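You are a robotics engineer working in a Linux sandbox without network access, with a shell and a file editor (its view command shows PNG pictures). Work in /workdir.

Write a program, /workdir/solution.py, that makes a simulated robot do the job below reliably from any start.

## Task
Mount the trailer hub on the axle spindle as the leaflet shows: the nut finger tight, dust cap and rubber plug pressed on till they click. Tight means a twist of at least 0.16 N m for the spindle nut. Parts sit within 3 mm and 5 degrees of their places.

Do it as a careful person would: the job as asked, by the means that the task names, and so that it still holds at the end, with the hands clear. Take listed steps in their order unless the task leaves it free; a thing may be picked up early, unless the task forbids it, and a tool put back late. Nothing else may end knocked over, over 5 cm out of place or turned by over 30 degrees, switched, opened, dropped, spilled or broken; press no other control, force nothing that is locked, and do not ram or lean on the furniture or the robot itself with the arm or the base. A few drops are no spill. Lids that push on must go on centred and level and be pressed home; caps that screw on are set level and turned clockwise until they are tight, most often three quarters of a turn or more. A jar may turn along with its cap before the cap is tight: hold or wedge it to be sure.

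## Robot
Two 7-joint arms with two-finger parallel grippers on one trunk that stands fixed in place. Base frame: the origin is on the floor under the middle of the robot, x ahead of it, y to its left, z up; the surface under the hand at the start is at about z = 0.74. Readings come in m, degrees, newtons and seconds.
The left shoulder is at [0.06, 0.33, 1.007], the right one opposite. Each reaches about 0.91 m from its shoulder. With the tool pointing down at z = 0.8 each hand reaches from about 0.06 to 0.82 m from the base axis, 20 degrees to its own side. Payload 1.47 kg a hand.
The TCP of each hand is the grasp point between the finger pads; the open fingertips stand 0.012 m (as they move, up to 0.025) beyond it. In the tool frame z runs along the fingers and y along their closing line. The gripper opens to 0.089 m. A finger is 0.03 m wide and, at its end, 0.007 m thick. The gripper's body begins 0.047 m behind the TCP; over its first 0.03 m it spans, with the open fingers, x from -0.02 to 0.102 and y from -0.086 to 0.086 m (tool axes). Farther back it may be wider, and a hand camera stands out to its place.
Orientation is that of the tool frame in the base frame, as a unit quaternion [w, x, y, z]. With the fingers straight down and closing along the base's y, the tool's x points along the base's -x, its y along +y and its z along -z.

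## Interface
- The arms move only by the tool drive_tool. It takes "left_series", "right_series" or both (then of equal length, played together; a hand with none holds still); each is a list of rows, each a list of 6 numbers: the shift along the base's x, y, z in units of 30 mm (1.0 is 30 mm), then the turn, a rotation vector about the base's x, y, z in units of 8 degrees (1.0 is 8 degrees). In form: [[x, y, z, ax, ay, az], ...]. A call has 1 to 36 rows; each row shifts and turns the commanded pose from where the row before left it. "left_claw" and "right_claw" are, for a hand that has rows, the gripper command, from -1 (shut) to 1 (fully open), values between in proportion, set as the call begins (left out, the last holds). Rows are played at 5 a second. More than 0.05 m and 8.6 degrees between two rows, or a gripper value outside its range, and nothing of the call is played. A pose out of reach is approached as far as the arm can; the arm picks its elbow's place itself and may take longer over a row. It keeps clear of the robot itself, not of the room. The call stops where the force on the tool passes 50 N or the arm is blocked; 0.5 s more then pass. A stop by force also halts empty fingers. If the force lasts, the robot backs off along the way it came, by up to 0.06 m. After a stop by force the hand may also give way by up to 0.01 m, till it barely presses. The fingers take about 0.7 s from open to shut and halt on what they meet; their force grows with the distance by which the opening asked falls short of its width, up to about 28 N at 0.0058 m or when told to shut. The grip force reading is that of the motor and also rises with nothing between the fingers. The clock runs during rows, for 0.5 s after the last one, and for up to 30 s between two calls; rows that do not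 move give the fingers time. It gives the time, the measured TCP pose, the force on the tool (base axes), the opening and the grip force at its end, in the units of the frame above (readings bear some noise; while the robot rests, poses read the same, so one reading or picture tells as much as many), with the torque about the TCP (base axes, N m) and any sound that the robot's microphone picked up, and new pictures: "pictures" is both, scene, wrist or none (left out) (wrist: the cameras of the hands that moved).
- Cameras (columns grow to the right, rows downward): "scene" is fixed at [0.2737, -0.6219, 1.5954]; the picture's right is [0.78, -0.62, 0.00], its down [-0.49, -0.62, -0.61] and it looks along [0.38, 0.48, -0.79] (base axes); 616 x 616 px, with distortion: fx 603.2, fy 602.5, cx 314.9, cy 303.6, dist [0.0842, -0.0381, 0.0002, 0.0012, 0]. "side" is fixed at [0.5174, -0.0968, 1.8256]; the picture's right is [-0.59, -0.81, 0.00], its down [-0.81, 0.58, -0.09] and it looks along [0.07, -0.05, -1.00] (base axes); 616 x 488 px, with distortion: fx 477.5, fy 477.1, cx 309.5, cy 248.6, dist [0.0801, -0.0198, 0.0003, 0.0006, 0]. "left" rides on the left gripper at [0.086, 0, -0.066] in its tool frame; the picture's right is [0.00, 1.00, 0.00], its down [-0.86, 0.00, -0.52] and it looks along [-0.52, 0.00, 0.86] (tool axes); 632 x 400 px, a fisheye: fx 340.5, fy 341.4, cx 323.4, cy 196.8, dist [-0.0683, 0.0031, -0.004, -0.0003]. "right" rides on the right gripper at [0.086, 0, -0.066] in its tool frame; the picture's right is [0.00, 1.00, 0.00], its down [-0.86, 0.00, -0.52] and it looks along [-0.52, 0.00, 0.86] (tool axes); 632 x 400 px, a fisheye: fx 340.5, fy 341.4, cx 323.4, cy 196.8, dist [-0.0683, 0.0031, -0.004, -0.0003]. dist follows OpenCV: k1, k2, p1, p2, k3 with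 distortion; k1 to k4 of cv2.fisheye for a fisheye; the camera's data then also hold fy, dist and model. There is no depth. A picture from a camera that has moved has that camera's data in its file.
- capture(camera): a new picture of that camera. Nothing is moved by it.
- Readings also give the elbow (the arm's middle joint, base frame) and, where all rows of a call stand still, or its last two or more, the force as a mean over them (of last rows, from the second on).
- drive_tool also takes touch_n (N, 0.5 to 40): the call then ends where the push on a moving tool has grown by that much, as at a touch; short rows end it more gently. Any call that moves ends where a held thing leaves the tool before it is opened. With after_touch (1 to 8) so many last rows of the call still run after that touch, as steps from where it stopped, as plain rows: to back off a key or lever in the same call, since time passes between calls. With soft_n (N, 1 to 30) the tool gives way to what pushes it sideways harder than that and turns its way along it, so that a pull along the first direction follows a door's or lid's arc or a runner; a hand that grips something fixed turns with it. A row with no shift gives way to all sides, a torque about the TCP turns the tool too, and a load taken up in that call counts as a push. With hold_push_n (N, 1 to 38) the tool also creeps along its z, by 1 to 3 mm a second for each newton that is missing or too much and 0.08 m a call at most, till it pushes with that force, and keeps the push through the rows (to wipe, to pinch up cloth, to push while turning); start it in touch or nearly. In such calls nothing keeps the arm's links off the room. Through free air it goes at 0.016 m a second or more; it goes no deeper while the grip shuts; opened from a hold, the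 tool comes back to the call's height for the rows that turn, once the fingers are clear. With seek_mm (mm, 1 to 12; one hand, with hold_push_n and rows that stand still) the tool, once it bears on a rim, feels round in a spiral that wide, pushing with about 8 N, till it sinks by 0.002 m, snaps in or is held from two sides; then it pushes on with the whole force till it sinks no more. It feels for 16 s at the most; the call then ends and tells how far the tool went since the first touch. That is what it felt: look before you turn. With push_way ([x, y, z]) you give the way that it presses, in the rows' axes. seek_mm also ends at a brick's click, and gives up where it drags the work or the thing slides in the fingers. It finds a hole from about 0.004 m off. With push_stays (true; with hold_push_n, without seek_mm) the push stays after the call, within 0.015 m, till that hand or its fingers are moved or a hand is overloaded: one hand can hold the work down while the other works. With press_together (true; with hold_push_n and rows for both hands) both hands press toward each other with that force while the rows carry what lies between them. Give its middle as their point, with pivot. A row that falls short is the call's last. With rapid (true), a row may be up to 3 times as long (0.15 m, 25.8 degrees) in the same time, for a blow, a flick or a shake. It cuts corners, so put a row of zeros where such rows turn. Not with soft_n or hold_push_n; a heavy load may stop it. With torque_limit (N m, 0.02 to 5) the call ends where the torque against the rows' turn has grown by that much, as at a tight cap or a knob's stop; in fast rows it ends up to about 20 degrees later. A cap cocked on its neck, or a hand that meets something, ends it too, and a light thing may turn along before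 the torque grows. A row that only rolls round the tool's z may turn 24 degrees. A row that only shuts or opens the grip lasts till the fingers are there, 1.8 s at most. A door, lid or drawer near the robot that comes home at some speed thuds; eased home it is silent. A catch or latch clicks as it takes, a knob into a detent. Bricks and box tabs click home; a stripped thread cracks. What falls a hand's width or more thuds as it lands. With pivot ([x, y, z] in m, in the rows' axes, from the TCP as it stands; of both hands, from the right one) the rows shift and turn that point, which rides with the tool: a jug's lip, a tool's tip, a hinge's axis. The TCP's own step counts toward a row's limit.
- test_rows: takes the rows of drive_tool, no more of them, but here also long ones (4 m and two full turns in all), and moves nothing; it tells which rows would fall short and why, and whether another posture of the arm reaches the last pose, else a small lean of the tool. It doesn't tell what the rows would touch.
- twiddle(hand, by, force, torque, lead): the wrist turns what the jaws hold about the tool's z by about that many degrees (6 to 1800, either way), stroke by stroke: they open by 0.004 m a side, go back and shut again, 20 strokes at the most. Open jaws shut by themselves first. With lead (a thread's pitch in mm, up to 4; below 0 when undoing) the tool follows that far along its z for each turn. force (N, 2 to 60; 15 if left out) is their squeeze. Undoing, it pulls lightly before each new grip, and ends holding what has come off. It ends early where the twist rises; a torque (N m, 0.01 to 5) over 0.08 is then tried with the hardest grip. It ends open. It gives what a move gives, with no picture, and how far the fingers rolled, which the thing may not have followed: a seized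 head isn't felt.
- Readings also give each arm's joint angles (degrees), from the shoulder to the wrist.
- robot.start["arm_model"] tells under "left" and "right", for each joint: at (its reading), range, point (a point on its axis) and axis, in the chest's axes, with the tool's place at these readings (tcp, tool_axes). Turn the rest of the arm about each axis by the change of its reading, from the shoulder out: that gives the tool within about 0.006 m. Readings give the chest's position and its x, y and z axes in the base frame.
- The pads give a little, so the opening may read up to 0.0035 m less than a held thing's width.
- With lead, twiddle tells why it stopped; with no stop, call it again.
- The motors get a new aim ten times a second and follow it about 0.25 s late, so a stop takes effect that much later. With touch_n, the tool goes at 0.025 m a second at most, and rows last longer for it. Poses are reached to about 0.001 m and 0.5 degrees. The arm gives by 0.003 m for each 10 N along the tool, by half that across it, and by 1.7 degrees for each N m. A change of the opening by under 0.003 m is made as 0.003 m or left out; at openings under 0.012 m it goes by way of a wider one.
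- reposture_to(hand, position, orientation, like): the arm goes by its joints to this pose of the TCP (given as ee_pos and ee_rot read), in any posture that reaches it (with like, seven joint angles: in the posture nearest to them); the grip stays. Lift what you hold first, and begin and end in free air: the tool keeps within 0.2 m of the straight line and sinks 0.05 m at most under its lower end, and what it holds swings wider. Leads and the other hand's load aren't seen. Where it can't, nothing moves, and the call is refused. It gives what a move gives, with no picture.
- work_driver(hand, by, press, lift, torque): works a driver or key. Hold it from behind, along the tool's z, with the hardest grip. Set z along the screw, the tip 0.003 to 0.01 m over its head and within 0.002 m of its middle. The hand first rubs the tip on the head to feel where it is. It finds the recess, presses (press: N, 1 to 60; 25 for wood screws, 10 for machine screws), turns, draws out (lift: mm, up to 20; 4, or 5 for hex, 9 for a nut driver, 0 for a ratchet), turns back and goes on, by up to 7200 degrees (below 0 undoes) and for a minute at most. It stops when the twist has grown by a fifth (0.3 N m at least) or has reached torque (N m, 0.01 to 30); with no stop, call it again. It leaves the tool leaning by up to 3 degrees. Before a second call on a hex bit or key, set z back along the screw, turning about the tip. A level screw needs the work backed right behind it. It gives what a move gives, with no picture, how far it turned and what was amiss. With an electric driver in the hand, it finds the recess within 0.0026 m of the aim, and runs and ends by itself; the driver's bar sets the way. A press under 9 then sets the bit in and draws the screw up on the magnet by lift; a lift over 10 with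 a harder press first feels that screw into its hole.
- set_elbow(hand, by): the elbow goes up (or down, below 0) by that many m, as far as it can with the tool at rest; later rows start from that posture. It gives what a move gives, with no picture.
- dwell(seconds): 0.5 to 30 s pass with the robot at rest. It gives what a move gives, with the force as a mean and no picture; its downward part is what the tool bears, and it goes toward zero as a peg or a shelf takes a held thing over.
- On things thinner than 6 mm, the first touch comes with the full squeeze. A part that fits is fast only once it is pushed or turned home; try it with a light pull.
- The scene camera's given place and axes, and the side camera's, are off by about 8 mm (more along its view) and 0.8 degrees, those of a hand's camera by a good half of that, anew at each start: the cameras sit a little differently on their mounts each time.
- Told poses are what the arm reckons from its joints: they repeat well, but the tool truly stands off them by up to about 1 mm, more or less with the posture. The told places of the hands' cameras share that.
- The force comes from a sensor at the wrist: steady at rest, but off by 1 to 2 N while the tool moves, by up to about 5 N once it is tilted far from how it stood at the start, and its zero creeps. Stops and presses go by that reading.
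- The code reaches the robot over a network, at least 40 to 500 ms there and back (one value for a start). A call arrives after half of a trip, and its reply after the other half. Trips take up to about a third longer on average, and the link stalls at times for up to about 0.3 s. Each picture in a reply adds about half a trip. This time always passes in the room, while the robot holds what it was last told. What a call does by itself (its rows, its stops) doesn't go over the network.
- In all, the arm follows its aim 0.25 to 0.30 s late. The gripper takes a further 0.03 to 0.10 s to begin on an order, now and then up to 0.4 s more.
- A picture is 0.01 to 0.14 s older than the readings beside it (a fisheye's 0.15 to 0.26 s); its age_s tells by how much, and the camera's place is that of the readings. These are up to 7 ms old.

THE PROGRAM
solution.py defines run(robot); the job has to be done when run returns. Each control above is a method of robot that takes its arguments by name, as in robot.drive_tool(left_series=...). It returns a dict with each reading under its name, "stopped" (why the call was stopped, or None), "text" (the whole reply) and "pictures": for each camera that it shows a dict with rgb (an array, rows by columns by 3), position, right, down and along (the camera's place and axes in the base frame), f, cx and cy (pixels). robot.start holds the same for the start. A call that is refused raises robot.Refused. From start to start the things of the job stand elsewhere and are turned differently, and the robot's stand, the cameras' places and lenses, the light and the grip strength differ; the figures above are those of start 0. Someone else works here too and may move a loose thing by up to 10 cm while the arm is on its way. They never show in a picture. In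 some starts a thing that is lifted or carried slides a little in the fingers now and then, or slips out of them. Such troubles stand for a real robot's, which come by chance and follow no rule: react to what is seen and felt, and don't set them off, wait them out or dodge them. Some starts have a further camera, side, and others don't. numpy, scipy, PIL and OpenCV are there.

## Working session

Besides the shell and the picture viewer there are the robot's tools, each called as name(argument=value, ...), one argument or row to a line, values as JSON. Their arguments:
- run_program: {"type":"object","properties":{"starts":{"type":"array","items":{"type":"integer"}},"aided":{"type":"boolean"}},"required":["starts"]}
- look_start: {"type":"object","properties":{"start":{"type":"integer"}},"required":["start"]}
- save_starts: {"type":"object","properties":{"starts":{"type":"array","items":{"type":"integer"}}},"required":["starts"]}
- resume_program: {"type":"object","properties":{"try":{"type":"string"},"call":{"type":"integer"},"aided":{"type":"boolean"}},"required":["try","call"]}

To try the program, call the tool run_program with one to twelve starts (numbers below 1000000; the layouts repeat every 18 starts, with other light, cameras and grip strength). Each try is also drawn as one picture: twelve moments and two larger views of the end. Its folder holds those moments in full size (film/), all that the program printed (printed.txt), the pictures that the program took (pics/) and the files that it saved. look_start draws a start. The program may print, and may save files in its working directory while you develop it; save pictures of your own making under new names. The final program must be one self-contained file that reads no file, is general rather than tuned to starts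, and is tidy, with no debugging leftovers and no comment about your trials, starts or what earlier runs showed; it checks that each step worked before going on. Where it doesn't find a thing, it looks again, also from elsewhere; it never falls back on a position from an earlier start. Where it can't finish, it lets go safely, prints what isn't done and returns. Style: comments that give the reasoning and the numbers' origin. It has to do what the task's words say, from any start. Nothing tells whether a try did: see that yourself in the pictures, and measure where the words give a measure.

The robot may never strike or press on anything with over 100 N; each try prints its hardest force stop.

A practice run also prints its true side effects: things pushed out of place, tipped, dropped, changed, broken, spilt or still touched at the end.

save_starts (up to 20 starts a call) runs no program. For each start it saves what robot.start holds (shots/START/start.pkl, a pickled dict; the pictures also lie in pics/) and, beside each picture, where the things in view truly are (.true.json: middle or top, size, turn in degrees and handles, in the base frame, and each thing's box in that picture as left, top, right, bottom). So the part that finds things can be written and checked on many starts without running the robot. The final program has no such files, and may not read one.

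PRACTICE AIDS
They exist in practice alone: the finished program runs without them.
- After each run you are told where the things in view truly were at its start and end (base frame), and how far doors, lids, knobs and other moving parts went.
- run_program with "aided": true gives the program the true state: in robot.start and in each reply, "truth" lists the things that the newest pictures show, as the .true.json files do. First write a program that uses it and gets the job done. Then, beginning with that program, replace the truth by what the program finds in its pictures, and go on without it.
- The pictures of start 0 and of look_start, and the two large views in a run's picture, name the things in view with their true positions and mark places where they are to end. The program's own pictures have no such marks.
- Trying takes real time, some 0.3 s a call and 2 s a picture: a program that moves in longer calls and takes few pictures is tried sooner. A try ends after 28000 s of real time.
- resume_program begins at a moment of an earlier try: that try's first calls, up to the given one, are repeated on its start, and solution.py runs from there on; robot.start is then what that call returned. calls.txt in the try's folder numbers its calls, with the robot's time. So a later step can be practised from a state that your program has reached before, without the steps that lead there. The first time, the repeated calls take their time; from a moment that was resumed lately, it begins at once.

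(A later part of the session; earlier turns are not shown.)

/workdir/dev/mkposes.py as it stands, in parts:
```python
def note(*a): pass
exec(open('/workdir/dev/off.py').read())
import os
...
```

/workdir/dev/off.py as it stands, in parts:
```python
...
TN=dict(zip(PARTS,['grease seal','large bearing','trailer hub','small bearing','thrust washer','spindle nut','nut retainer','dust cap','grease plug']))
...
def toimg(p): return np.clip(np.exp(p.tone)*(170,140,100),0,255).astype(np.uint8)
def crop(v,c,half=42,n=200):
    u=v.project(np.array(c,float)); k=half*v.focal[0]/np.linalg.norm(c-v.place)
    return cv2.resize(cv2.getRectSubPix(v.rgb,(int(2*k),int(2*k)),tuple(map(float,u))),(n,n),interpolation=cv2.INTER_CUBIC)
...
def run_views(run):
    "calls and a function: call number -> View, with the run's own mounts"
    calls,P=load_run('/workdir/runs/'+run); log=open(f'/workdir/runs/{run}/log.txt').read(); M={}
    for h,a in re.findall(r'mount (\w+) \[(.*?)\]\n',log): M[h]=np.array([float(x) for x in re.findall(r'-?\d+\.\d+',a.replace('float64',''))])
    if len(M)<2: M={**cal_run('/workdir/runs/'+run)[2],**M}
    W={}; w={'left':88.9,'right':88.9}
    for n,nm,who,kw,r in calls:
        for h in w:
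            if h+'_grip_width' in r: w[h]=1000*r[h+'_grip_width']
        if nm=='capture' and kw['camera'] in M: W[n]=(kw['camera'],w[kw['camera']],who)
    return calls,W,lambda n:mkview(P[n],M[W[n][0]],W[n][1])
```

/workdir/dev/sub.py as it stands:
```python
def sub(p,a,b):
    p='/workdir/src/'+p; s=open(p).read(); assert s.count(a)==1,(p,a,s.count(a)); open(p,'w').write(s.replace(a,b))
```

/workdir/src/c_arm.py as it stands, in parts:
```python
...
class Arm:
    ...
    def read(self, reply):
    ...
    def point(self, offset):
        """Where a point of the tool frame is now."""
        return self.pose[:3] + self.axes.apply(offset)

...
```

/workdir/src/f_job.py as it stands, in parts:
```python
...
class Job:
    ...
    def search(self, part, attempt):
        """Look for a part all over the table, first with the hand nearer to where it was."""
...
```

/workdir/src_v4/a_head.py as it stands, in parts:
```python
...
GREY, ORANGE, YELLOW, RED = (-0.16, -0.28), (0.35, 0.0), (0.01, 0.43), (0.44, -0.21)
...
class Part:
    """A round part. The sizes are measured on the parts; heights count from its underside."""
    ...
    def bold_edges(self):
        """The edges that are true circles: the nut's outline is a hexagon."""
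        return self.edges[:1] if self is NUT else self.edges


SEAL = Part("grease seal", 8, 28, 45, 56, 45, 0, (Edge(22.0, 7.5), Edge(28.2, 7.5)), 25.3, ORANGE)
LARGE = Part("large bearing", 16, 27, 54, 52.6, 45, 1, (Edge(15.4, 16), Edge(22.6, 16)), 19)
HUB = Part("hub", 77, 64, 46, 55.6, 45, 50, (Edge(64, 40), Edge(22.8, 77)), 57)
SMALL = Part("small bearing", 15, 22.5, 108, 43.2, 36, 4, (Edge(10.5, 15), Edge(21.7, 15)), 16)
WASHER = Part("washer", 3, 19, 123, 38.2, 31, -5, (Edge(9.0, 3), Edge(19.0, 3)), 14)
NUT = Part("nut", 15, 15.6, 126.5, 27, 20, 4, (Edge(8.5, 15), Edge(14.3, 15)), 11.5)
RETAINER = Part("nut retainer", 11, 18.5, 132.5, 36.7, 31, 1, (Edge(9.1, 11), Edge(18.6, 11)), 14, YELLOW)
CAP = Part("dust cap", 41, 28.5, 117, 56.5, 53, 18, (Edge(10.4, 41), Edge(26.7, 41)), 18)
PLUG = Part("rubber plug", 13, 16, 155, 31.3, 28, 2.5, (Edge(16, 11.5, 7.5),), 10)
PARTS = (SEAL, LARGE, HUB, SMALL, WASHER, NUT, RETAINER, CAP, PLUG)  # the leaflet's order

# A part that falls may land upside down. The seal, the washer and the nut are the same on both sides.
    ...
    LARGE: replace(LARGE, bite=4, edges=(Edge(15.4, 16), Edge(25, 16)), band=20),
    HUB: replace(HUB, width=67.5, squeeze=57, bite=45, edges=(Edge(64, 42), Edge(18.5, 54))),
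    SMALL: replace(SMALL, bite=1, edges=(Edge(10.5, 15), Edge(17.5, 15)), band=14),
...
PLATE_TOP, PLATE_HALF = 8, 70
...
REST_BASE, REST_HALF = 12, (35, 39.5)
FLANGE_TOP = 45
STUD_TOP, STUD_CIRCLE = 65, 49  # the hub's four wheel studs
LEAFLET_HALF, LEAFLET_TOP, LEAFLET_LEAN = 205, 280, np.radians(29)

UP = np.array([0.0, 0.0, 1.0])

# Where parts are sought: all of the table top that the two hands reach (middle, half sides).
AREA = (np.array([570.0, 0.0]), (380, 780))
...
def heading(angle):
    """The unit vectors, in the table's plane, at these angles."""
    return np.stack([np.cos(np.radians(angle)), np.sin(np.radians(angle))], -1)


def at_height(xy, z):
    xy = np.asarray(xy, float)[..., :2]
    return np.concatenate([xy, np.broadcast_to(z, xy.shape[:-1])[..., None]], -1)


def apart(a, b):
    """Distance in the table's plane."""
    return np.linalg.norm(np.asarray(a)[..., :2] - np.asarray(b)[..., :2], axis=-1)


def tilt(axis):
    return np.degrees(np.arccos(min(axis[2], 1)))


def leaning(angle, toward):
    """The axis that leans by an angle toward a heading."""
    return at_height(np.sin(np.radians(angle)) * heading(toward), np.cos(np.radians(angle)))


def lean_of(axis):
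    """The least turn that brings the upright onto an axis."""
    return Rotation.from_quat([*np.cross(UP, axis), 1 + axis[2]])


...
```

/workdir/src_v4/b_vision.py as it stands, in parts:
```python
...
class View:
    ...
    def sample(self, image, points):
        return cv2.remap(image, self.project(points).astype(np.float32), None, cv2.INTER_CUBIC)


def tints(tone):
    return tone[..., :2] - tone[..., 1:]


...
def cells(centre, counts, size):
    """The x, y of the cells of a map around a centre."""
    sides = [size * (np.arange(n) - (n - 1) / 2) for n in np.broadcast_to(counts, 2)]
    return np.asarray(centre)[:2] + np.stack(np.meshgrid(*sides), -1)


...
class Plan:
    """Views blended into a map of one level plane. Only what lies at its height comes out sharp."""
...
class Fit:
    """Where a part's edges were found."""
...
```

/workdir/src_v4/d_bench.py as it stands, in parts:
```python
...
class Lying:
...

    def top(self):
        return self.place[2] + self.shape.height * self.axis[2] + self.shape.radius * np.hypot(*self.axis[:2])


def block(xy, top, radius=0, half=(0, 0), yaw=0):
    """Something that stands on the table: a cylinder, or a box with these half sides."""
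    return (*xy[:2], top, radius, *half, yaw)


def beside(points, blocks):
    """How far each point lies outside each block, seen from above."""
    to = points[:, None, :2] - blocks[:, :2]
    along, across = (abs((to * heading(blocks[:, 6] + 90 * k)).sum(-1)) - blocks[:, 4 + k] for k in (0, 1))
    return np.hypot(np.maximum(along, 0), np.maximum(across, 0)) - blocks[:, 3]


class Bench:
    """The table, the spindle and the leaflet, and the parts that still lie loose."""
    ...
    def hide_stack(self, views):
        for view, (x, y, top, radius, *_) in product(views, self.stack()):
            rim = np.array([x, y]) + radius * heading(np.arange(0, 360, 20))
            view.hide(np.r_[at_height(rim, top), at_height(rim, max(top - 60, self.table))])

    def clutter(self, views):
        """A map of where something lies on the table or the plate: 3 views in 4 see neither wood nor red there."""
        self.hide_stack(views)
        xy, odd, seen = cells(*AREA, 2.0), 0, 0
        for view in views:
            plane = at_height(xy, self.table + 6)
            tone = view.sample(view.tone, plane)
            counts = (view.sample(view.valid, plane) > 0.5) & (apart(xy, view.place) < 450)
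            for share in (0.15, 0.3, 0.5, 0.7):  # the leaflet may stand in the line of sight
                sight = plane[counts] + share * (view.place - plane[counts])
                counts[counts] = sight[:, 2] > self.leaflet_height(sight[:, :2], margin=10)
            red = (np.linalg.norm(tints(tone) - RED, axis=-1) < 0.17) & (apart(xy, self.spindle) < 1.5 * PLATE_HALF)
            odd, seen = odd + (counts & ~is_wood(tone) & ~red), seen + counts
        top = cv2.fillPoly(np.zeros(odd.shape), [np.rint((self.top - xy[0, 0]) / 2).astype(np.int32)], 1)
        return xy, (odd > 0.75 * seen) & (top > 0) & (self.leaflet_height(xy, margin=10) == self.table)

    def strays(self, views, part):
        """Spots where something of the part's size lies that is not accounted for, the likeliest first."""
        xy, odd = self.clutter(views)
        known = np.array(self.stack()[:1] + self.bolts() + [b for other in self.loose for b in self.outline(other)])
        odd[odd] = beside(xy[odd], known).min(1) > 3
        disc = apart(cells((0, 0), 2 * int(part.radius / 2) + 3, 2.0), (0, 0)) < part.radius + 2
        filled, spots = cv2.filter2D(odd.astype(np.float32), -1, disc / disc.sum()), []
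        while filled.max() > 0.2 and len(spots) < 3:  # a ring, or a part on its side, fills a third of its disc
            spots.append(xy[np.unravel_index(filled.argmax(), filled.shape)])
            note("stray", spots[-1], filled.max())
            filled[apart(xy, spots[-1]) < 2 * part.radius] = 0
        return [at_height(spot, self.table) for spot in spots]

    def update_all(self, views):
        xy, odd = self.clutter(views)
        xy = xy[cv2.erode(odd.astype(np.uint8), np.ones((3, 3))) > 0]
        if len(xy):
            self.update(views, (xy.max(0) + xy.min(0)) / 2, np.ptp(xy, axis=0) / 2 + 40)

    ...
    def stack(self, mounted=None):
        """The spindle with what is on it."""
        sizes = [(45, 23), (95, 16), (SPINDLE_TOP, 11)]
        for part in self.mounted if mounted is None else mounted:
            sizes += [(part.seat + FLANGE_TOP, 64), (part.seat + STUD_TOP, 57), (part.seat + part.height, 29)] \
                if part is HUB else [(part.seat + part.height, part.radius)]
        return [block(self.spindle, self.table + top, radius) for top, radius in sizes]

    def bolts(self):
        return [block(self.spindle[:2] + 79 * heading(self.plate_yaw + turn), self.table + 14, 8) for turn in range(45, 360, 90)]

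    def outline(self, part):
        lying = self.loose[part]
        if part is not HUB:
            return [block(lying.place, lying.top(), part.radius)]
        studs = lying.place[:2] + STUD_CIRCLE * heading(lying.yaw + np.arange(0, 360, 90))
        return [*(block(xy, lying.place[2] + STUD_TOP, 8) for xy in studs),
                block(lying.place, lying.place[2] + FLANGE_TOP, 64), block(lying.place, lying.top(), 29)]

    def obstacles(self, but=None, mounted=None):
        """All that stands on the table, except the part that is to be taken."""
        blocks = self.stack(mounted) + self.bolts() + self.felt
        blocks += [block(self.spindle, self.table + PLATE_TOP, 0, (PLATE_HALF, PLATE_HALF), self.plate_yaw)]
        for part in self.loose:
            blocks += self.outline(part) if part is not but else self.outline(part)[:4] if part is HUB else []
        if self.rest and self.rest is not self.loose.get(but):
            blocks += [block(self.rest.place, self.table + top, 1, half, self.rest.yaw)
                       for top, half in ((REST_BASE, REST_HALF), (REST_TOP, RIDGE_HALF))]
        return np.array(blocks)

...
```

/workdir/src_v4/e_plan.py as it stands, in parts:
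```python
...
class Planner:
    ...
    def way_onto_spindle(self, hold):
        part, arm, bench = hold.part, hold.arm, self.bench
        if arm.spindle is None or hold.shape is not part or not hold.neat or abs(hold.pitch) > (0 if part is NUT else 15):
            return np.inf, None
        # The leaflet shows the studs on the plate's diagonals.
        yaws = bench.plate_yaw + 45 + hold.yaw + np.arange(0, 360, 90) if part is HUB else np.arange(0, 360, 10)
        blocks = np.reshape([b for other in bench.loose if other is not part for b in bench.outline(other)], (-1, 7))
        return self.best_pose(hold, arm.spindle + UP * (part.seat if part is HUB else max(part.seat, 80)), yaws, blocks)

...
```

View /workdir/v/a.png

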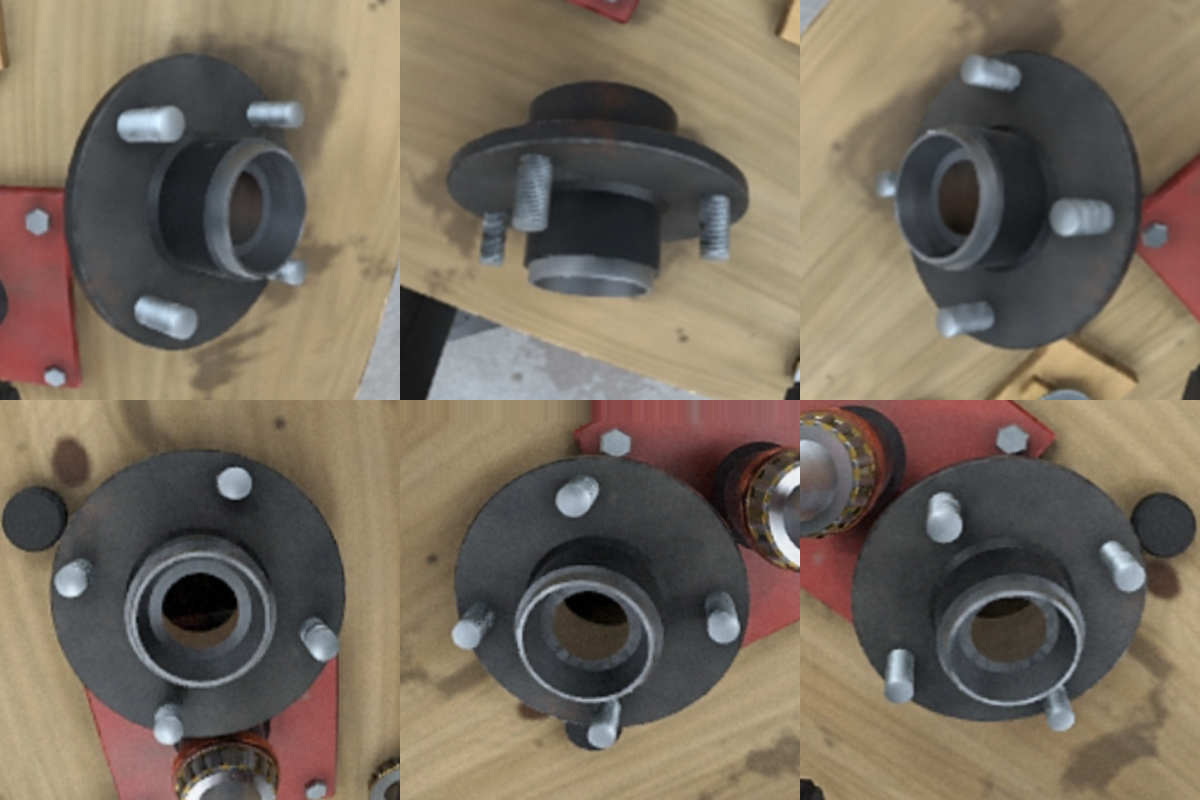

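```bash
cd /workdir && python3 - <<'E'
import sys; sys.path.insert(0,'dev')
from sub import sub
f='a_head.py'
sub(f,'HUB = Part("hub", 77, 64, 46, 55.6, 45, 50,','HUB = Part("hub", 77, 64, 46, 55.6, 45, 45,')
sub(f,'squeeze=57, bite=45, edges','squeeze=57, edges')
sub(f,'''        return self.edges[:1] if self is NUT else self.edges
''','''        return self.edges[:1] if self is NUT else self.edges

    def rim(self):
        """The heights between which it has its full radius."""
        return (34, 42) if self.name == HUB.name else (0, self.height)

    def solid(self):
        """Points 1.5 mm apart that fill it."""
        xy, z = cells((0, 0), int(self.radius / 0.75) + 1, 1.5).reshape(-1, 2), np.arange(0, self.height + 0.1, 1.5)
        outer = np.where((z >= self.rim()[0]) & (z <= self.rim()[1]), self.radius, BARREL_RADIUS)
        bore = 0 if self.name == PLUG.name else min(self.edges).radius
        spot, layer = np.nonzero((apart(xy, (0, 0))[:, None] < outer) & (apart(xy, (0, 0))[:, None] > bore))
        return at_height(xy[spot], z[layer])
''')
sub(f,"FLANGE_TOP = 45\n","FLANGE_TOP, BARREL_RADIUS = 45, 30\n")
E
cat > /tmp/st.py <<'E'
def note(*a): pass
exec(open('/workdir/dev/off.py').read())
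def standing(part, views, spot, table, spindle):
    xy, body = cells(spot, 2 * int(part.radius + 20) + 1, 2.0), part.solid()
    grounds = []
    for view in views:
        tint = tints(view.sample(view.tone, at_height(xy, table)))
        bare = (np.linalg.norm(tint, axis=-1) < 0.17) | (np.linalg.norm(tint - RED, axis=-1) < 0.17) & (apart(xy, spindle) < 1.5 * PLATE_HALF)
        grounds.append(np.where(bare, -1.0, 1.0) * (view.sample(view.valid, at_height(xy, table)) > 0.5))
    fits = []
    for angle, toward, floor in product((0, 15,30,45, 60, 75, 90), range(0, 360, 12), (0, PLATE_TOP)):
        axis = leaning(angle, toward)
        points = lean_of(axis).apply(body)
        place = at_height(spot[:2] - axis[:2] * part.height / 2, table + floor - points[:, 2].min())
        score, area = 0, 0
        for view, ground in zip(views, grounds):
            rays = points + place - view.place
            cast = view.place[:2] + rays[:, :2] * ((table - view.place[2]) / rays[:, 2:])
            column, row = np.rint((cast - xy[0, 0]) / 2).astype(int).clip(0, len(xy) - 1).T
            cover = np.zeros_like(ground); cover[row, column] = 1
            score, area = score + cv2.filter2D(ground, -1, cover, borderType=cv2.BORDER_CONSTANT), area + cover.sum()
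        cell = np.unravel_index(np.argmax(score - 1e6 * (apart(xy, spot) > part.radius)), score.shape)
        fits.append((score[cell], score[cell] / area, place + at_height(xy[cell] - spot[:2], 0), axis, angle,toward,floor))
    return sorted(fits,key=lambda f:-f[0]),grounds
rows=[]
for run,n,part,c,sp in [('024_start131',117,SEAL,(477,-268,765),None),('024_start131',182,SEAL,(496,-266,768),None),('024_start136',261,HUB,(520,-118,791),None),('024_start137',801,CAP,(517,-49,768),None),('025_start144',239,HUB,(610,16,784),None)]:
    calls,W,get=run_views(run); V=[get(k) for k in [k for k in W if k<=n][-3:]]
    log=open(f'/workdir/runs/{run}/log.txt').read(); sp=np.array([float(x) for x in re.search(r'spindle \w+ \[(.*?)\]',log).group(1).split()])
    c=np.array(c,float); t=time.time()
    F,G=standing(part,V,c+(8,-6,0),739.6,sp)
    print(run,part.name,'%.1fs'%(time.time()-t))
    for a in (0,15,30,45,60,75,90):
        f=next(f for f in F if f[4]==a); print('  ',a,int(f[0]),round(f[1],2),f[2]+f[3]*part.height/2-c,f[5:])
    rows.append(np.hstack([crop(v,c,part.radius*1.6,200) for v in V]+[cv2.resize(np.repeat(((g+1)*127).astype(np.uint8)[...,None],3,-1),(200,200),interpolation=0) for g in G]))
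cv2.imwrite('/workdir/v/a.png',np.vstack(rows)[...,::-1])
E
python3 /tmp/st.py
```

```text
024_start131 grease seal 1.6s
   0 630 0.59 [-12.    2.  -13.4] (0, 8)
   15 688 0.59 [-10.     2.    -6.36] (324, 8)
   30 782 0.66 [-8.    2.   -8.07] (324, 0)
   45 974 0.8 [-4.    0.   -2.92] (336, 0)
   60 935 0.81 [0.   0.   0.67] (336, 0)
   75 636 0.58 [-16.    8.    2.5] (300, 0)
   90 648 0.6 [-16.     8.    10.41] (300, 8)
024_start131 grease seal 1.6s
   0 -214 -0.2 [-18.    4.  -16.4] (0, 8)
   15 -176 -0.15 [-18.     4.    -9.36] (36, 8)
   30 -99 -0.08 [-18.     4.    -3.04] (24, 8)
   45 -138 -0.11 [-18.     4.    -6.12] (72, 0)
   60 -42 -0.04 [-16.     2.    -2.49] (168, 0)
   75 313 0.28 [ 0.   -2.   -0.69] (348, 0)
   90 634 0.62 [-2.   0.  -0.6] (336, 0)
024_start136 hub 4.3s
   0 8160 0.56 [12.   8.  -4.9] (0, 8)
   15 8676 0.61 [ 4.    4.   -6.47] (204, 0)
   30 9765 0.69 [ 0.    2.   -3.09] (204, 0)
   45 10957 0.84 [-2.    6.   -3.17] (192, 0)
   60 10238 0.8 [0.  4.  5.9] (192, 0)
   75 9073 0.76 [ 6.    8.   11.05] (204, 0)
   90 8135 0.71 [ 6.    6.   12.45] (192, 0)
024_start137 dust cap 1.9s
   0 2051 0.65 [ 0.   2.  -7.9] (0, 0)
   15 2020 0.59 [ 2.    2.   -1.29] (216, 0)
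   30 1966 0.54 [4.   2.   3.47] (216, 0)
   45 1899 0.52 [4.   2.   6.06] (216, 0)
   60 1968 0.57 [ 4.   -2.    6.35] (300, 0)
   75 2218 0.7 [2.  0.  4.4] (288, 0)
   90 2317 0.75 [0.   2.   0.06] (108, 0)
025_start144 hub 4.4s
   0 12057 0.83 [-2.  -2.   2.1] (0, 8)
   15 12350 0.87 [-4.    4.    0.46] (96, 0)
   30 11820 0.83 [2.   4.   3.85] (48, 0)
   45 10951 0.81 [-10.     8.     3.94] (120, 0)
   60 9814 0.74 [-12.     6.    12.85] (144, 0)
   75 8900 0.67 [-10.    -4.    26.29] (132, 8)
   90 8450 0.67 [-4.   -4.   27.43] (132, 8)
```

View /workdir/v/a.png

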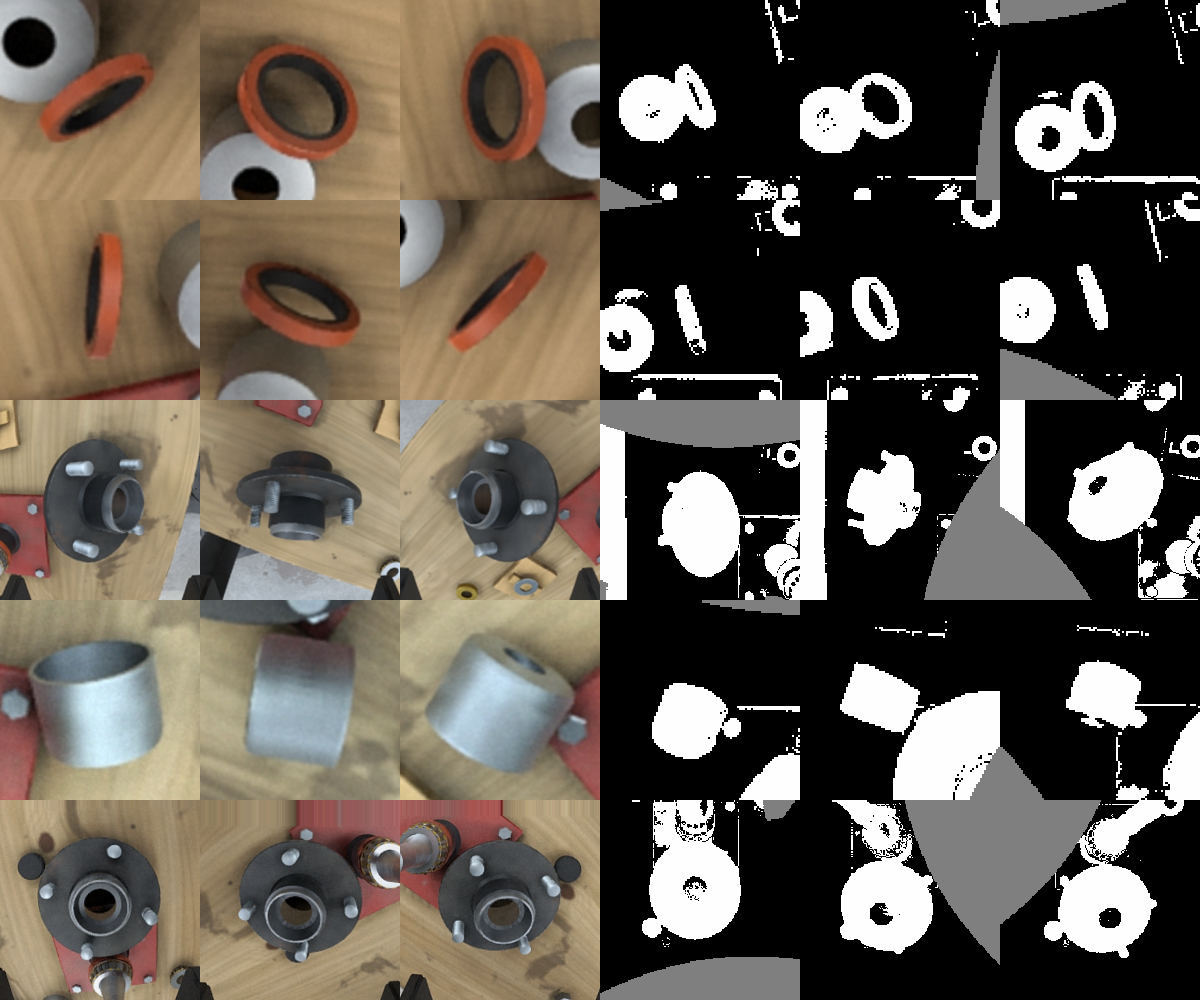

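```bash
cd /workdir && python3 - <<'E'
import sys; sys.path.insert(0,'dev')
from sub import sub
f='a_head.py'
sub(f,'''UP = np.array([0.0, 0.0, 1.0])
''','''UP = np.array([0.0, 0.0, 1.0])
STEEP = 40  # a part that leans further is beyond the fingers' pitch, and has to be toppled first
''')
f='d_bench.py'
sub(f,'''    def top(self):
        return self.place[2] + self.shape.height * self.axis[2] + self.shape.radius * np.hypot(*self.axis[:2])
''','''    def point(self, xy, height):
        """Where a point is that would be there, seen from the underside's middle, if the part lay flat."""
        return self.place + lean_of(self.axis).apply(at_height(xy, height))

    def drum(self, xy, height, radius):
        """The block round a disc of the part."""
        middle = self.point(xy, height)
        return block(middle, middle[2] + radius * np.hypot(*self.axis[:2]), radius)

    def top(self):
        return self.point((0, 0), self.shape.solid()[:, 2:].max())[2]
''')
sub(f,'''    def top(self):
        return self.point((0, 0), self.shape.solid()[:, 2:].max())[2]
''','''    def outline(self):
        """Blocks round the part; a hub's studs come first."""
        if self.shape.name != HUB.name:
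            return [self.drum((0, 0), height, self.shape.radius) for height in (0, self.shape.height)]
        studs = STUD_CIRCLE * heading(self.yaw + np.arange(0, 360, 90))
        return [*(self.drum(xy, STUD_TOP, 8) for xy in studs),
                self.drum((0, 0), FLANGE_TOP, HUB.radius), self.drum((0, 0), HUB.height, BARREL_RADIUS)]

    def top(self):
        return max(top for _, _, top, *_ in self.outline())
''')
s=open('src/'+f).read()
a=s.index("    def outline(self, part):"); b=s.index("    def obstacles(")
s=s[:a]+'''    def outlines(self, but=None):
        return [drum for part, lying in self.loose.items() if part is not but for drum in lying.outline()]

'''+s[b:]
open('src/'+f,'w').write(s)
sub(f,'''        for part in self.loose:
            blocks += self.outline(part) if part is not but else self.outline(part)[:4] if part is HUB else []
''','''        blocks += self.outlines(but) + (self.loose[HUB].outline()[:4] if but is HUB and HUB in self.loose else [])
''')
sub(f,'''        known = np.array(self.stack()[:1] + self.bolts() + [b for other in self.loose for b in self.outline(other)])
        odd[odd] = beside(xy[odd], known).min(1) > 3
''','''        odd[odd] = self.unclaimed(xy[odd])
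''')
sub(f,'''    def strays(self, views, part):''','''    def unclaimed(self, xy):
        """Which of these spots are clear of all that is known to stand on the table or the plate."""
        return beside(xy, np.array(self.stack()[:1] + self.bolts() + self.outlines())).min(1) > 3

    def strays(self, views, part):''')
sub(f,'''    def update_all(self, views):''','''    def silhouette(self, part, views, spot):
        """Roughly how a fallen part lies near a spot, or None. This holds for one on its edge, too.

        Each pose is tried by the ground that it would cover in each view: there must be no
        wood or red in that, and nothing else round it.
        """
        xy, body, fits = cells(spot, 2 * int(part.radius + 20) + 1, 2.0), part.solid(), []
        plane = at_height(xy, self.table)
        grounds = [np.where(self.bare(tints(view.sample(view.tone, plane)), xy), -0.5, 0.5)
                   * (view.sample(view.valid, plane) > 0.5) for view in views]
        allowed = apart(xy, spot) < part.radius + 20
        allowed[allowed] = self.unclaimed(xy[allowed])
        for angle, toward, floor in product(range(0, 91, 15), range(0, 360, 12), (0, PLATE_TOP)):
            axis, score = leaning(angle, toward), 0
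            points = lean_of(axis).apply(body - part.height / 2 * UP)
            middle = at_height(spot, self.table + floor - points[:, 2].min())
            for view, ground in zip(views, grounds):
                rays, cover = middle + points - view.place, np.zeros_like(ground)
                cast = view.place + rays * ((self.table - view.place[2]) / rays[:, 2:])
                cover[tuple(np.rint((cast[:, 1::-1] - xy[0, 0, ::-1]) / 2).astype(int).clip(0, len(xy) - 1).T)] = 1
                halo = cv2.dilate(cover, np.ones((7, 7))) - cover
                score += cv2.filter2D(ground, -1, cover / cover.sum() - halo / halo.sum(), borderType=cv2.BORDER_CONSTANT)
            cell = np.unravel_index(np.argmax(score * allowed), score.shape)
            fits.append(Fit(at_height(xy[cell], middle[2]) - part.height / 2 * axis, axis, score[cell] / len(views)))
        fit = max(fits, key=lambda fit: fit.share)
        note("silhouette", part.name, fit.place + part.height / 2 * fit.axis, fit.axis, tilt(fit.axis), float(fit.share), "flat", float(fits[0].share))
        return fit if fit.share > 0.45 else None

    def update_all(self, views):''')
sub(f,'''    def clutter(self, views):''','''    def bare(self, tint, xy):
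        """Where a tint is that of the wood or the plate, in light or shade."""
        red = (np.linalg.norm(tint - RED, axis=-1) < 0.17) & (apart(xy, self.spindle) < 1.5 * PLATE_HALF)
        return red | (np.linalg.norm(tint, axis=-1) < 0.17)

    def clutter(self, views):''')
f='e_plan.py'
sub(f,"blocks = np.reshape([b for other in bench.loose if other is not part for b in bench.outline(other)], (-1, 7))","blocks = np.reshape(bench.outlines(part), (-1, 7))")
E
cat > /tmp/st.py <<'E'
def note(*a): print('   ',*a)
exec(open('/workdir/dev/off.py').read())
for run,n,part,c in [('024_start131',117,SEAL,(477,-268,765)),('024_start131',182,SEAL,(496,-266,768)),('024_start136',261,HUB,(520,-118,791)),('024_start137',801,CAP,(517,-49,768)),('025_start144',239,HUB,(610,16,784)),('024_start142',95,SEAL,(579,-242,754))]:
    calls,W,get=run_views(run); V=[get(k) for k in [k for k in W if k<=n][-3:]]
    log=open(f'/workdir/runs/{run}/log.txt').read(); sp=np.array([float(x) for x in re.search(r'spindle \w+ \[(.*?)\]',log).group(1).split()])
    b=Bench.__new__(Bench); b.table=739.6; b.spindle=sp; b.loose={}; b.mounted=list(PARTS[:PARTS.index(part)]); b.plate_yaw=0; b.hide_stack(V)
    c=np.array(c,float); t=time.time(); print(run,c)
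    b.silhouette(part,V,c+(18,-16,0)); print('%.1fs'%(time.time()-t))
E
python3 /tmp/st.py; grep -n "pose\|examined" runs/02[45]*/log.txt | grep examined | cut -c1-120 | sed 's/runs.//; s/.log.txt:[0-9]*//'
```

```text
024_start131 [ 477. -268.  765.]
    silhouette grease seal [ 473.   -266.    762.08] [ 0.65 -0.29  0.71] 45.0 0.616927392903669 flat 0.2748830397788647
1.6s
024_start131 [ 496. -266.  768.]
    silhouette grease seal [ 492.  -264.   767.4] [ 0.91 -0.41  0.  ] 90.0 0.6361704967436904 flat 0.11609017547821648
1.6s
024_start136 [ 520. -118.  791.]
    silhouette hub [ 514.   -110.    787.83] [-0.69 -0.15  0.71] 45.0 0.7770384745851967 flat 0.48918929091633695
4.3s
024_start137 [517. -49. 768.]
    silhouette dust cap [515.   -47.   768.06] [ 0.31 -0.95  0.  ] 90.0 0.7803676991896569 flat 0.6567021742036926
2.0s
025_start144 [610.  16. 784.]
    silhouette hub [606.    22.   784.46] [-0.03  0.26  0.97] 14.999999999999996 0.6652285505428636 flat 0.5523323280523216
4.2s
right [ 5.5   0.18  1.95  0.07  0.19 -0.11] 739.3322110949756
left [-1.29 -3.79 -0.5   0.08  0.03 -0.19] 739.8390542647481
024_start142 [ 579. -242.  754.]
    silhouette grease seal [ 577.  -240.   751.6] [0. 0. 1.] 0.0 0.650859045042823 flat 0.48663982677342
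1.6s
024_start131:117 examined grease seal True [ 471.94 -266.48  759.18] 46.89 err [-0.6  5.3  1.8] t56
024_start131:170 examined grease seal True [ 471.24 -266.63  758.4 ] 47.55 err [-0.3  5.9  2.6] t56
024_start136:122 examined grease seal True [ 677.02 -427.45  739.75] 0.00 err [0.5 0.1 0.3] t0
024_start136:191 examined large bearing True [602.62 120.46 739.75] 0.00 err [ 0.7 -0.1  0.3] t0
024_start137:119 examined grease seal True [720.92  78.78 739.83] 0.00 err [ 0.2 -0.1  0.2] t0
024_start137:196 examined large bearing True [595.4  128.25 739.83] 0.00 err [-0.5 -0.1  0.2] t0
024_start137:263 examined hub False [547.16 303.74 739.83] 0.00 err [-0.7  0.1 -0.3] t180
024_start137:357 examined small bearing False [ 613.05 -160.37  739.83] 0.00 err [-0.6 -0.  -0.3] t180
024_start137:466 examined washer True [566.82 -85.49 739.83] 0.00 err [-0.5  0.1 -0.3] t0
024_start137:488 examined washer True [ 661.26 -229.15  739.83] 0.00 err [-0.9 -0.1 -0.3] t0
024_start137:570 examined nut True [519.95 -71.39 739.83] 0.00 err [ 0.4  0.4 -0.3] t0
024_start137:624 examined nut True [481.4    2.27 739.83] 0.00 err [-0.4  0.5 -0.3] t0
024_start137:703 examined nut retainer True [637.07 -80.15 739.83] 0.00 err [ 0.6  0.6 -0.3] t0
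024_start142:95 examined grease seal True [ 578.16 -240.7   750.4 ] 0.58 err [ 1.5 -0.1 -0.4] t0
024_start142:118 examined grease seal True [ 561.53 -348.89  739.58] 0.00 err [-0.5  1.8  0.4] t0
024_start142:158 examined grease seal True [ 541.95 -385.12  739.58] 0.00 err [ 1.1 -0.8  0.4] t180
024_start142:228 examined large bearing True [550.93 -21.27 739.58] 0.00 err -
024_start142:297 examined hub False [ 410.14 -110.53  739.58] 0.00 err -
025_start144:164 examined hub True [613.87   3.44 748.73] 12.45 err [-4.  -6.5 -2.2] t13
025_start144:203 examined hub True [612.94   8.76 744.23] 12.91 err [-6.6  5.   1.3] t11
025_start144:239 examined hub True [609.74   9.95 747.66] 10.72 err [ 4.1 -4.4 -2.2] t11
025_start144:272 examined hub True [607.99   9.45 747.38] 10.73 err [ 6.1  3.2 -1.9] t11
025_start144:306 examined hub True [609.77   9.69 747.52] 10.73 err [ 4.3 -4.6 -2. ] t11
025_start144:341 examined hub True [607.89   9.32 747.72] 10.81 err [-2.6 -6.5 -2.2] t11
025_start145:187 examined small bearing True [ 664.29 -228.19  740.27] 0.00 err [-0.7 -1.2 -0.8] t0
025_start146:140 examined large bearing True [662.76 486.08 739.9 ] 0.00 err [-0.4  0.7  0.1] t0
025_start146:209 examined large bearing True [661.82 485.88 739.9 ] 0.00 err [ 0.  -0.8  0.1] t0
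025_start146:299 examined small bearing True [ 690.98 -393.92  739.9 ] 0.00 err [-0.2  1.  -0.4] t0
025_start146:457 examined dust cap True [ 700.36 -170.39  739.9 ] 0.00 err [ 0.3  0.6 -0.4] t0
025_start147:114 examined grease seal True [ 525.19 -296.17  739.8 ] 0.00 err [0.4 0.7 0.2] t0
025_start149:132 examined large bearing True [383.32  60.94 739.68] 0.00 err [0.1 0.3 0.3] t0
```

```bash
cd /workdir && python3 - <<'E'
import sys; sys.path.insert(0,'dev')
from sub import sub
f='d_bench.py'
sub(f,'''            fits.append(Fit(at_height(xy[cell], middle[2]) - part.height / 2 * axis, axis, score[cell] / len(views)))
''','''            # The ground that it covers shifts a little further than the part itself.
            middle[:2] += (xy[cell] - spot[:2]) * (view.place[2] - middle[2]) / (view.place[2] - self.table)
            fits.append(Fit(middle - part.height / 2 * axis, axis, score[cell] / len(views)))
''')
sub(f,'''"flat", float(fits[0].share))''','''"flat", float(max(f.share for f in fits[:180])))''')
E
cat dev/mkposes.py dev/tposes.py; ls dev/poses
```

```text
def note(*a): pass
exec(open('/workdir/dev/off.py').read())
import os
def pic(v): return dict(rgb=v.rgb,position=v.place/1000,right=v.axes[0],down=v.axes[1],along=v.axes[2],f=v.focal[0],fy=v.focal[1],cx=v.middle[0],cy=v.middle[1],dist=v.dist),v.valid.astype(np.uint8)
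os.makedirs('/workdir/dev/poses',exist_ok=True)
for run in sys.argv[1:]:
    calls,W,get=run_views(run); C={c[0]:c for c in calls}; done=set()
    for l in open(f'/workdir/runs/{run}/log.txt'):
        m=re.match(r'(\d+) pose ([a-z ]+) \[(.*?)\]',l)
        if not m: continue
        n=int(m[1]); part=[p for p in PARTS if p.name==m[2]][0]; spot=np.array(m[3].split(),float); ks=[k for k in W if k<=n][-3:]
        t=[t for k in ks for t in C[k][4].get('truth',[]) if t['name']==TN[part]]
        t=(1000*np.array(t[0]['centre']),t[0]['tilt']) if t else None
        near=t is not None and apart(t[0],spot)<30
        key=(part.name,near and t[1]//8)
        if key in done: continue
        done.add(key); pickle.dump((part.name,spot,[pic(get(k)) for k in ks],t if near else None),open(f'/workdir/dev/poses/{run}_{n}.pkl','wb'))
import sys
L=[]
def note(*a): L.append(a)
exec(open('/workdir/dev/off.py').read())
for f in sorted(glob.glob('/workdir/dev/poses/%s.pkl'%(sys.argv[1] if sys.argv[1:] else '*'))):
    name,spot,pics,t=pickle.load(open(f,'rb')); part=[p for p in PARTS if p.name==name][0]; V=[]
    for p,valid in pics: V.append(View(p,np.zeros(6))); V[-1].valid=valid.astype(np.float32)
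    L.clear(); r=pose_of(part,V,spot)
    if r: tl=tilt(r[1].axis) if r[0] is part else 180-tilt(r[1].axis); e=(r[1].place+r[1].axis*part.height/2-t[0]).round(1) if t else '-'
    print(f.split('/')[-1][:-4],name,'true',t and t[1],'got',r and (round(tl),e),[(a,b,d,e_) for a,b,c,d,e_ in L[0][3]],L[1:] and round(float(L[1][1]),2))
021_start135_105.pkl
021_start135_535.pkl
021_start143_191.pkl
021_start143_323.pkl
022_start131_131.pkl
023_start131_123.pkl
023_start131_166.pkl
023_start131_208.pkl
023_start131_272.pkl
023_start142_132.pkl
023_start142_174.pkl
```

```bash
cd /workdir && nproc && cat > dev/tsil.py <<'E'
L=[]
def note(*a): L.append(a)
exec(open('/workdir/dev/off.py').read())
for run in sys.argv[1:]:
    calls,W,get=run_views(run); C={c[0]:c for c in calls}; log=open(f'/workdir/runs/{run}/log.txt').read()
    sp=np.array([float(x) for x in re.search(r'spindle \w+ \[(.*?)\]',log).group(1).split()]); done=set()
    for m in re.finditer(r'(\d+) pose ([a-z ]+) \[(.*?)\] (.*)',log):
        n=int(m[1]); part=[p for p in PARTS if p.name==m[2]][0]; spot=np.array(m[3].split(),float); ks=[k for k in W if k<=n][-3:]
        key=(part,tuple((spot//15).astype(int)))
        if spot[2]>750 or key in done: continue
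        done.add(key)
        t=[t for k in ks for t in C[k][4].get('truth',[]) if t['name']==TN[part]]
        t=(1000*np.array(t[0]['centre']),t[0]['tilt']) if t else None
        near=t is not None and apart(t[0],spot)<45
        V=[get(k) for k in ks]
        b=Bench.__new__(Bench); b.table=spot[2]; b.spindle=sp; b.loose={}; b.mounted=list(PARTS[:PARTS.index(part)]); b.plate_yaw=0; b.hide_stack(V)
        L.clear(); b.silhouette(part,V,spot); a=L[0]
        print(run[4:],n,part.name,'true',t[1] if near else 'none','got t%.0f %.2f flat %.2f'%(a[4],a[5],a[7]),(a[2]-t[0]).round(0) if near else spot[:2],'edge share',re.findall(r', (\d\.\d+)\)',m[4])[:1],flush=True)
E
for r in 021_start135 023_start131 024_start131 024_start136 024_start137 025_start146; do python3 dev/tsil.py $r > /tmp/o_$r.txt 2>&1 & done; wait; cat /tmp/o_02*.txt | grep -v "^right\|^left"
```

```text
2
start135 105 grease seal true none got t90 0.28 flat 0.05 [799. 157.] edge share []
start135 111 grease seal true none got t60 0.16 flat 0.08 [853. 177.] edge share []
start135 117 grease seal true none got t75 0.06 flat 0.02 [903. 203.] edge share []
start135 140 grease seal true 0 got t0 0.80 flat 0.80 [-1.  2. -1.] edge share []
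start135 179 grease seal true none got t90 0.28 flat 0.05 [791. 155.] edge share []
start135 185 grease seal true none got t90 0.07 flat 0.03 [817. 205.] edge share []
start135 191 grease seal true none got t90 0.25 flat 0.10 [745. 123.] edge share []
start135 371 grease seal true none got t60 0.14 flat 0.06 [ 305. -779.] edge share []
start135 379 grease seal true none got t90 0.24 flat 0.11 [ 737. -779.] edge share []
start135 385 grease seal true none got t75 0.14 flat 0.06 [ 949. -341.] edge share []
start135 535 nut true none got t90 0.18 flat 0.13 [791. 143.] edge share []
start135 541 nut true none got t90 0.17 flat 0.14 [821. 153.] edge share []
start135 547 nut true none got t60 0.22 flat 0.18 [851. 163.] edge share []
start135 569 nut true 0 got t15 0.63 flat 0.63 [-1. -0.  3.] edge share []
start131 123 large bearing true 180 got t15 0.73 flat 0.73 [-1.  1.  6.] edge share []
start131 166 large bearing true 0 got t15 0.46 flat 0.46 [1. 1. 6.] edge share []
start131 208 hub true 180 got t0 0.89 flat 0.89 [-1. -1.  0.] edge share []
start131 272 rubber plug true 180 got t0 0.81 flat 0.81 [ 0. -0.  0.] edge share []
start131 110 grease seal true none got t90 0.38 flat 0.18 [613. 187.] edge share []
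start131 117 grease seal true 56 got t60 0.73 flat 0.37 [-1. -0.  1.] edge share ['0.43']
start131 154 grease seal true none got t90 0.36 flat 0.10 [599. 205.] edge share []
start131 162 grease seal true none got t90 0.38 flat 0.14 [649. 179.] edge share []
start131 182 grease seal true 90 got t75 0.61 flat 0.17 [ 1. -2. -0.] edge share []
start131 250 grease seal true none got t90 0.35 flat 0.11 [601. 205.] edge share []
start136 122 grease seal true 0 got t0 0.85 flat 0.85 [ 0.  1. -0.] edge share ['0.92']
start136 191 large bearing true 0 got t45 0.43 flat 0.42 [ 0. -2. 15.] edge share ['0.85']
start136 261 hub true 49 got t45 0.80 flat 0.75 [1. 1. 5.] edge share []
start136 286 hub true 49 got t30 0.76 flat 0.76 [0. 1. 5.] edge share []
start136 316 hub true 49 got t45 0.80 flat 0.72 [ 0.  0. -3.] edge share []
start137 113 grease seal true none got t90 0.38 flat 0.10 [455. 285.] edge share []
start137 119 grease seal true 0 got t0 0.82 flat 0.82 [ 0.  0. -0.] edge share ['0.93']
start137 189 large bearing true none got t45 0.64 flat 0.62 [ 401. -217.] edge share []
start137 196 large bearing true 0 got t15 0.44 flat 0.44 [2. 1. 6.] edge share ['0.87']
start137 263 hub true 180 got t0 0.87 flat 0.87 [0. 0. 0.] edge share ['0.91']
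start137 350 small bearing true none got t75 0.27 flat 0.22 [885. 315.] edge share []
start137 357 small bearing true 180 got t0 0.47 flat 0.47 [-0.  2.  0.] edge share ['0.86']
start137 458 washer true none got t90 0.26 flat 0.14 [887. 313.] edge share []
start137 466 washer true 0 got t0 0.91 flat 0.91 [-0.  1.  0.] edge share ['0.91']
start137 488 washer true 0 got t0 0.91 flat 0.91 [0. 1. 0.] edge share ['0.9']
start137 556 nut true none got t90 0.43 flat 0.32 [ 399. -227.] edge share []
start137 563 nut true none got t75 0.18 flat 0.13 [595.  69.] edge share []
start137 570 nut true 0 got t15 0.60 flat 0.60 [1. 1. 4.] edge share ['0.99']
start137 610 nut true none got t90 0.44 flat 0.32 [ 393. -225.] edge share []
start137 624 nut true 0 got t15 0.60 flat 0.60 [-1.  3.  4.] edge share ['0.98']
start137 703 nut retainer true 0 got t15 0.80 flat 0.80 [0. 0. 5.] edge share ['0.88']
start137 771 dust cap true 91 got t90 0.77 flat 0.69 [1. 2. 0.] edge share []
start137 778 dust cap true none got t60 0.15 flat 0.15 [597.  73.] edge share []
start137 801 dust cap true 91 got t90 0.80 flat 0.69 [1. 0. 0.] edge share []
start137 844 dust cap true none got t45 0.16 flat 0.15 [593.  79.] edge share []
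start137 851 dust cap true none got t15 0.03 flat 0.03 [ 569. -115.] edge share []
start137 986 dust cap true none got t90 0.04 flat 0.04 [ 581. -105.] edge share []
start146 133 large bearing true none got t45 0.64 flat 0.59 [ 727. -237.] edge share []
start146 140 large bearing true 0 got t0 0.47 flat 0.47 [ 1.  1. -0.] edge share ['0.79']
start146 179 large bearing true none got t90 0.31 flat 0.18 [589.  31.] edge share []
start146 185 large bearing true none got t90 0.38 flat 0.23 [465.  13.] edge share []
start146 299 small bearing true 0 got t0 0.72 flat 0.72 [1. 1. 0.] edge share ['0.97']
start146 457 dust cap true 0 got t0 0.71 flat 0.71 [-1.  0.  0.] edge share ['0.99']
```

```bash
cd /workdir && cat > /tmp/a.py <<'E'
def note(*a): pass
exec(open('/workdir/dev/off.py').read())
ims=[]
for run,lo,hi,part,c in [('024_start131',183,225,SEAL,(496,-266)),('024_start137',740,771,CAP,(517,-49))]:
    calls,W,get=run_views(run); ks=sorted(W)
    b=Bench([get(k) for k in ks[:16]],739.6)
    b.mounted=list(PARTS[:PARTS.index(part)])
    for p in PARTS[:PARTS.index(part)+1]: b.loose.pop(p,None)
    sw=[k for k in ks if lo<=k<=hi and 'sweep' in W[k][2]]; print(sw,[W[k][0][0] for k in sw])
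    V=[get(k) for k in sw[:16]]
    xy,odd=b.clutter(V); im=toimg(Plan(V,*AREA,b.table,2.0))[:odd.shape[0],:odd.shape[1]].copy()
    print(im.shape,odd.shape)
    un=odd.copy(); un[odd]=b.unclaimed(xy[odd])
    im[odd]=(0,255,0); im[un]=(255,0,255)
    u=((np.array(c)-xy[0,0])/2).astype(int); cv2.circle(im,tuple(map(int,u)),22,(0,0,255),1)
    ims.append(im)
cv2.imwrite('/workdir/v/a.png',cv2.resize(np.hstack(ims)[80:700],None,fx=1.6,fy=1.6,interpolation=0)[...,::-1])
E
python3 /tmp/a.py
```

```text
[184, 186, 188, 190, 192, 194, 196, 198, 208, 210, 212, 214, 216, 218, 220, 222] ['r', 'r', 'r', 'r', 'r', 'r', 'r', 'r', 'l', 'l', 'l', 'l', 'l', 'l', 'l', 'l']
(780, 380, 3) (780, 380)
[750, 752, 754, 756, 758, 760, 762, 764] ['l', 'l', 'l', 'l', 'l', 'l', 'l', 'l']
(780, 380, 3) (780, 380)
```

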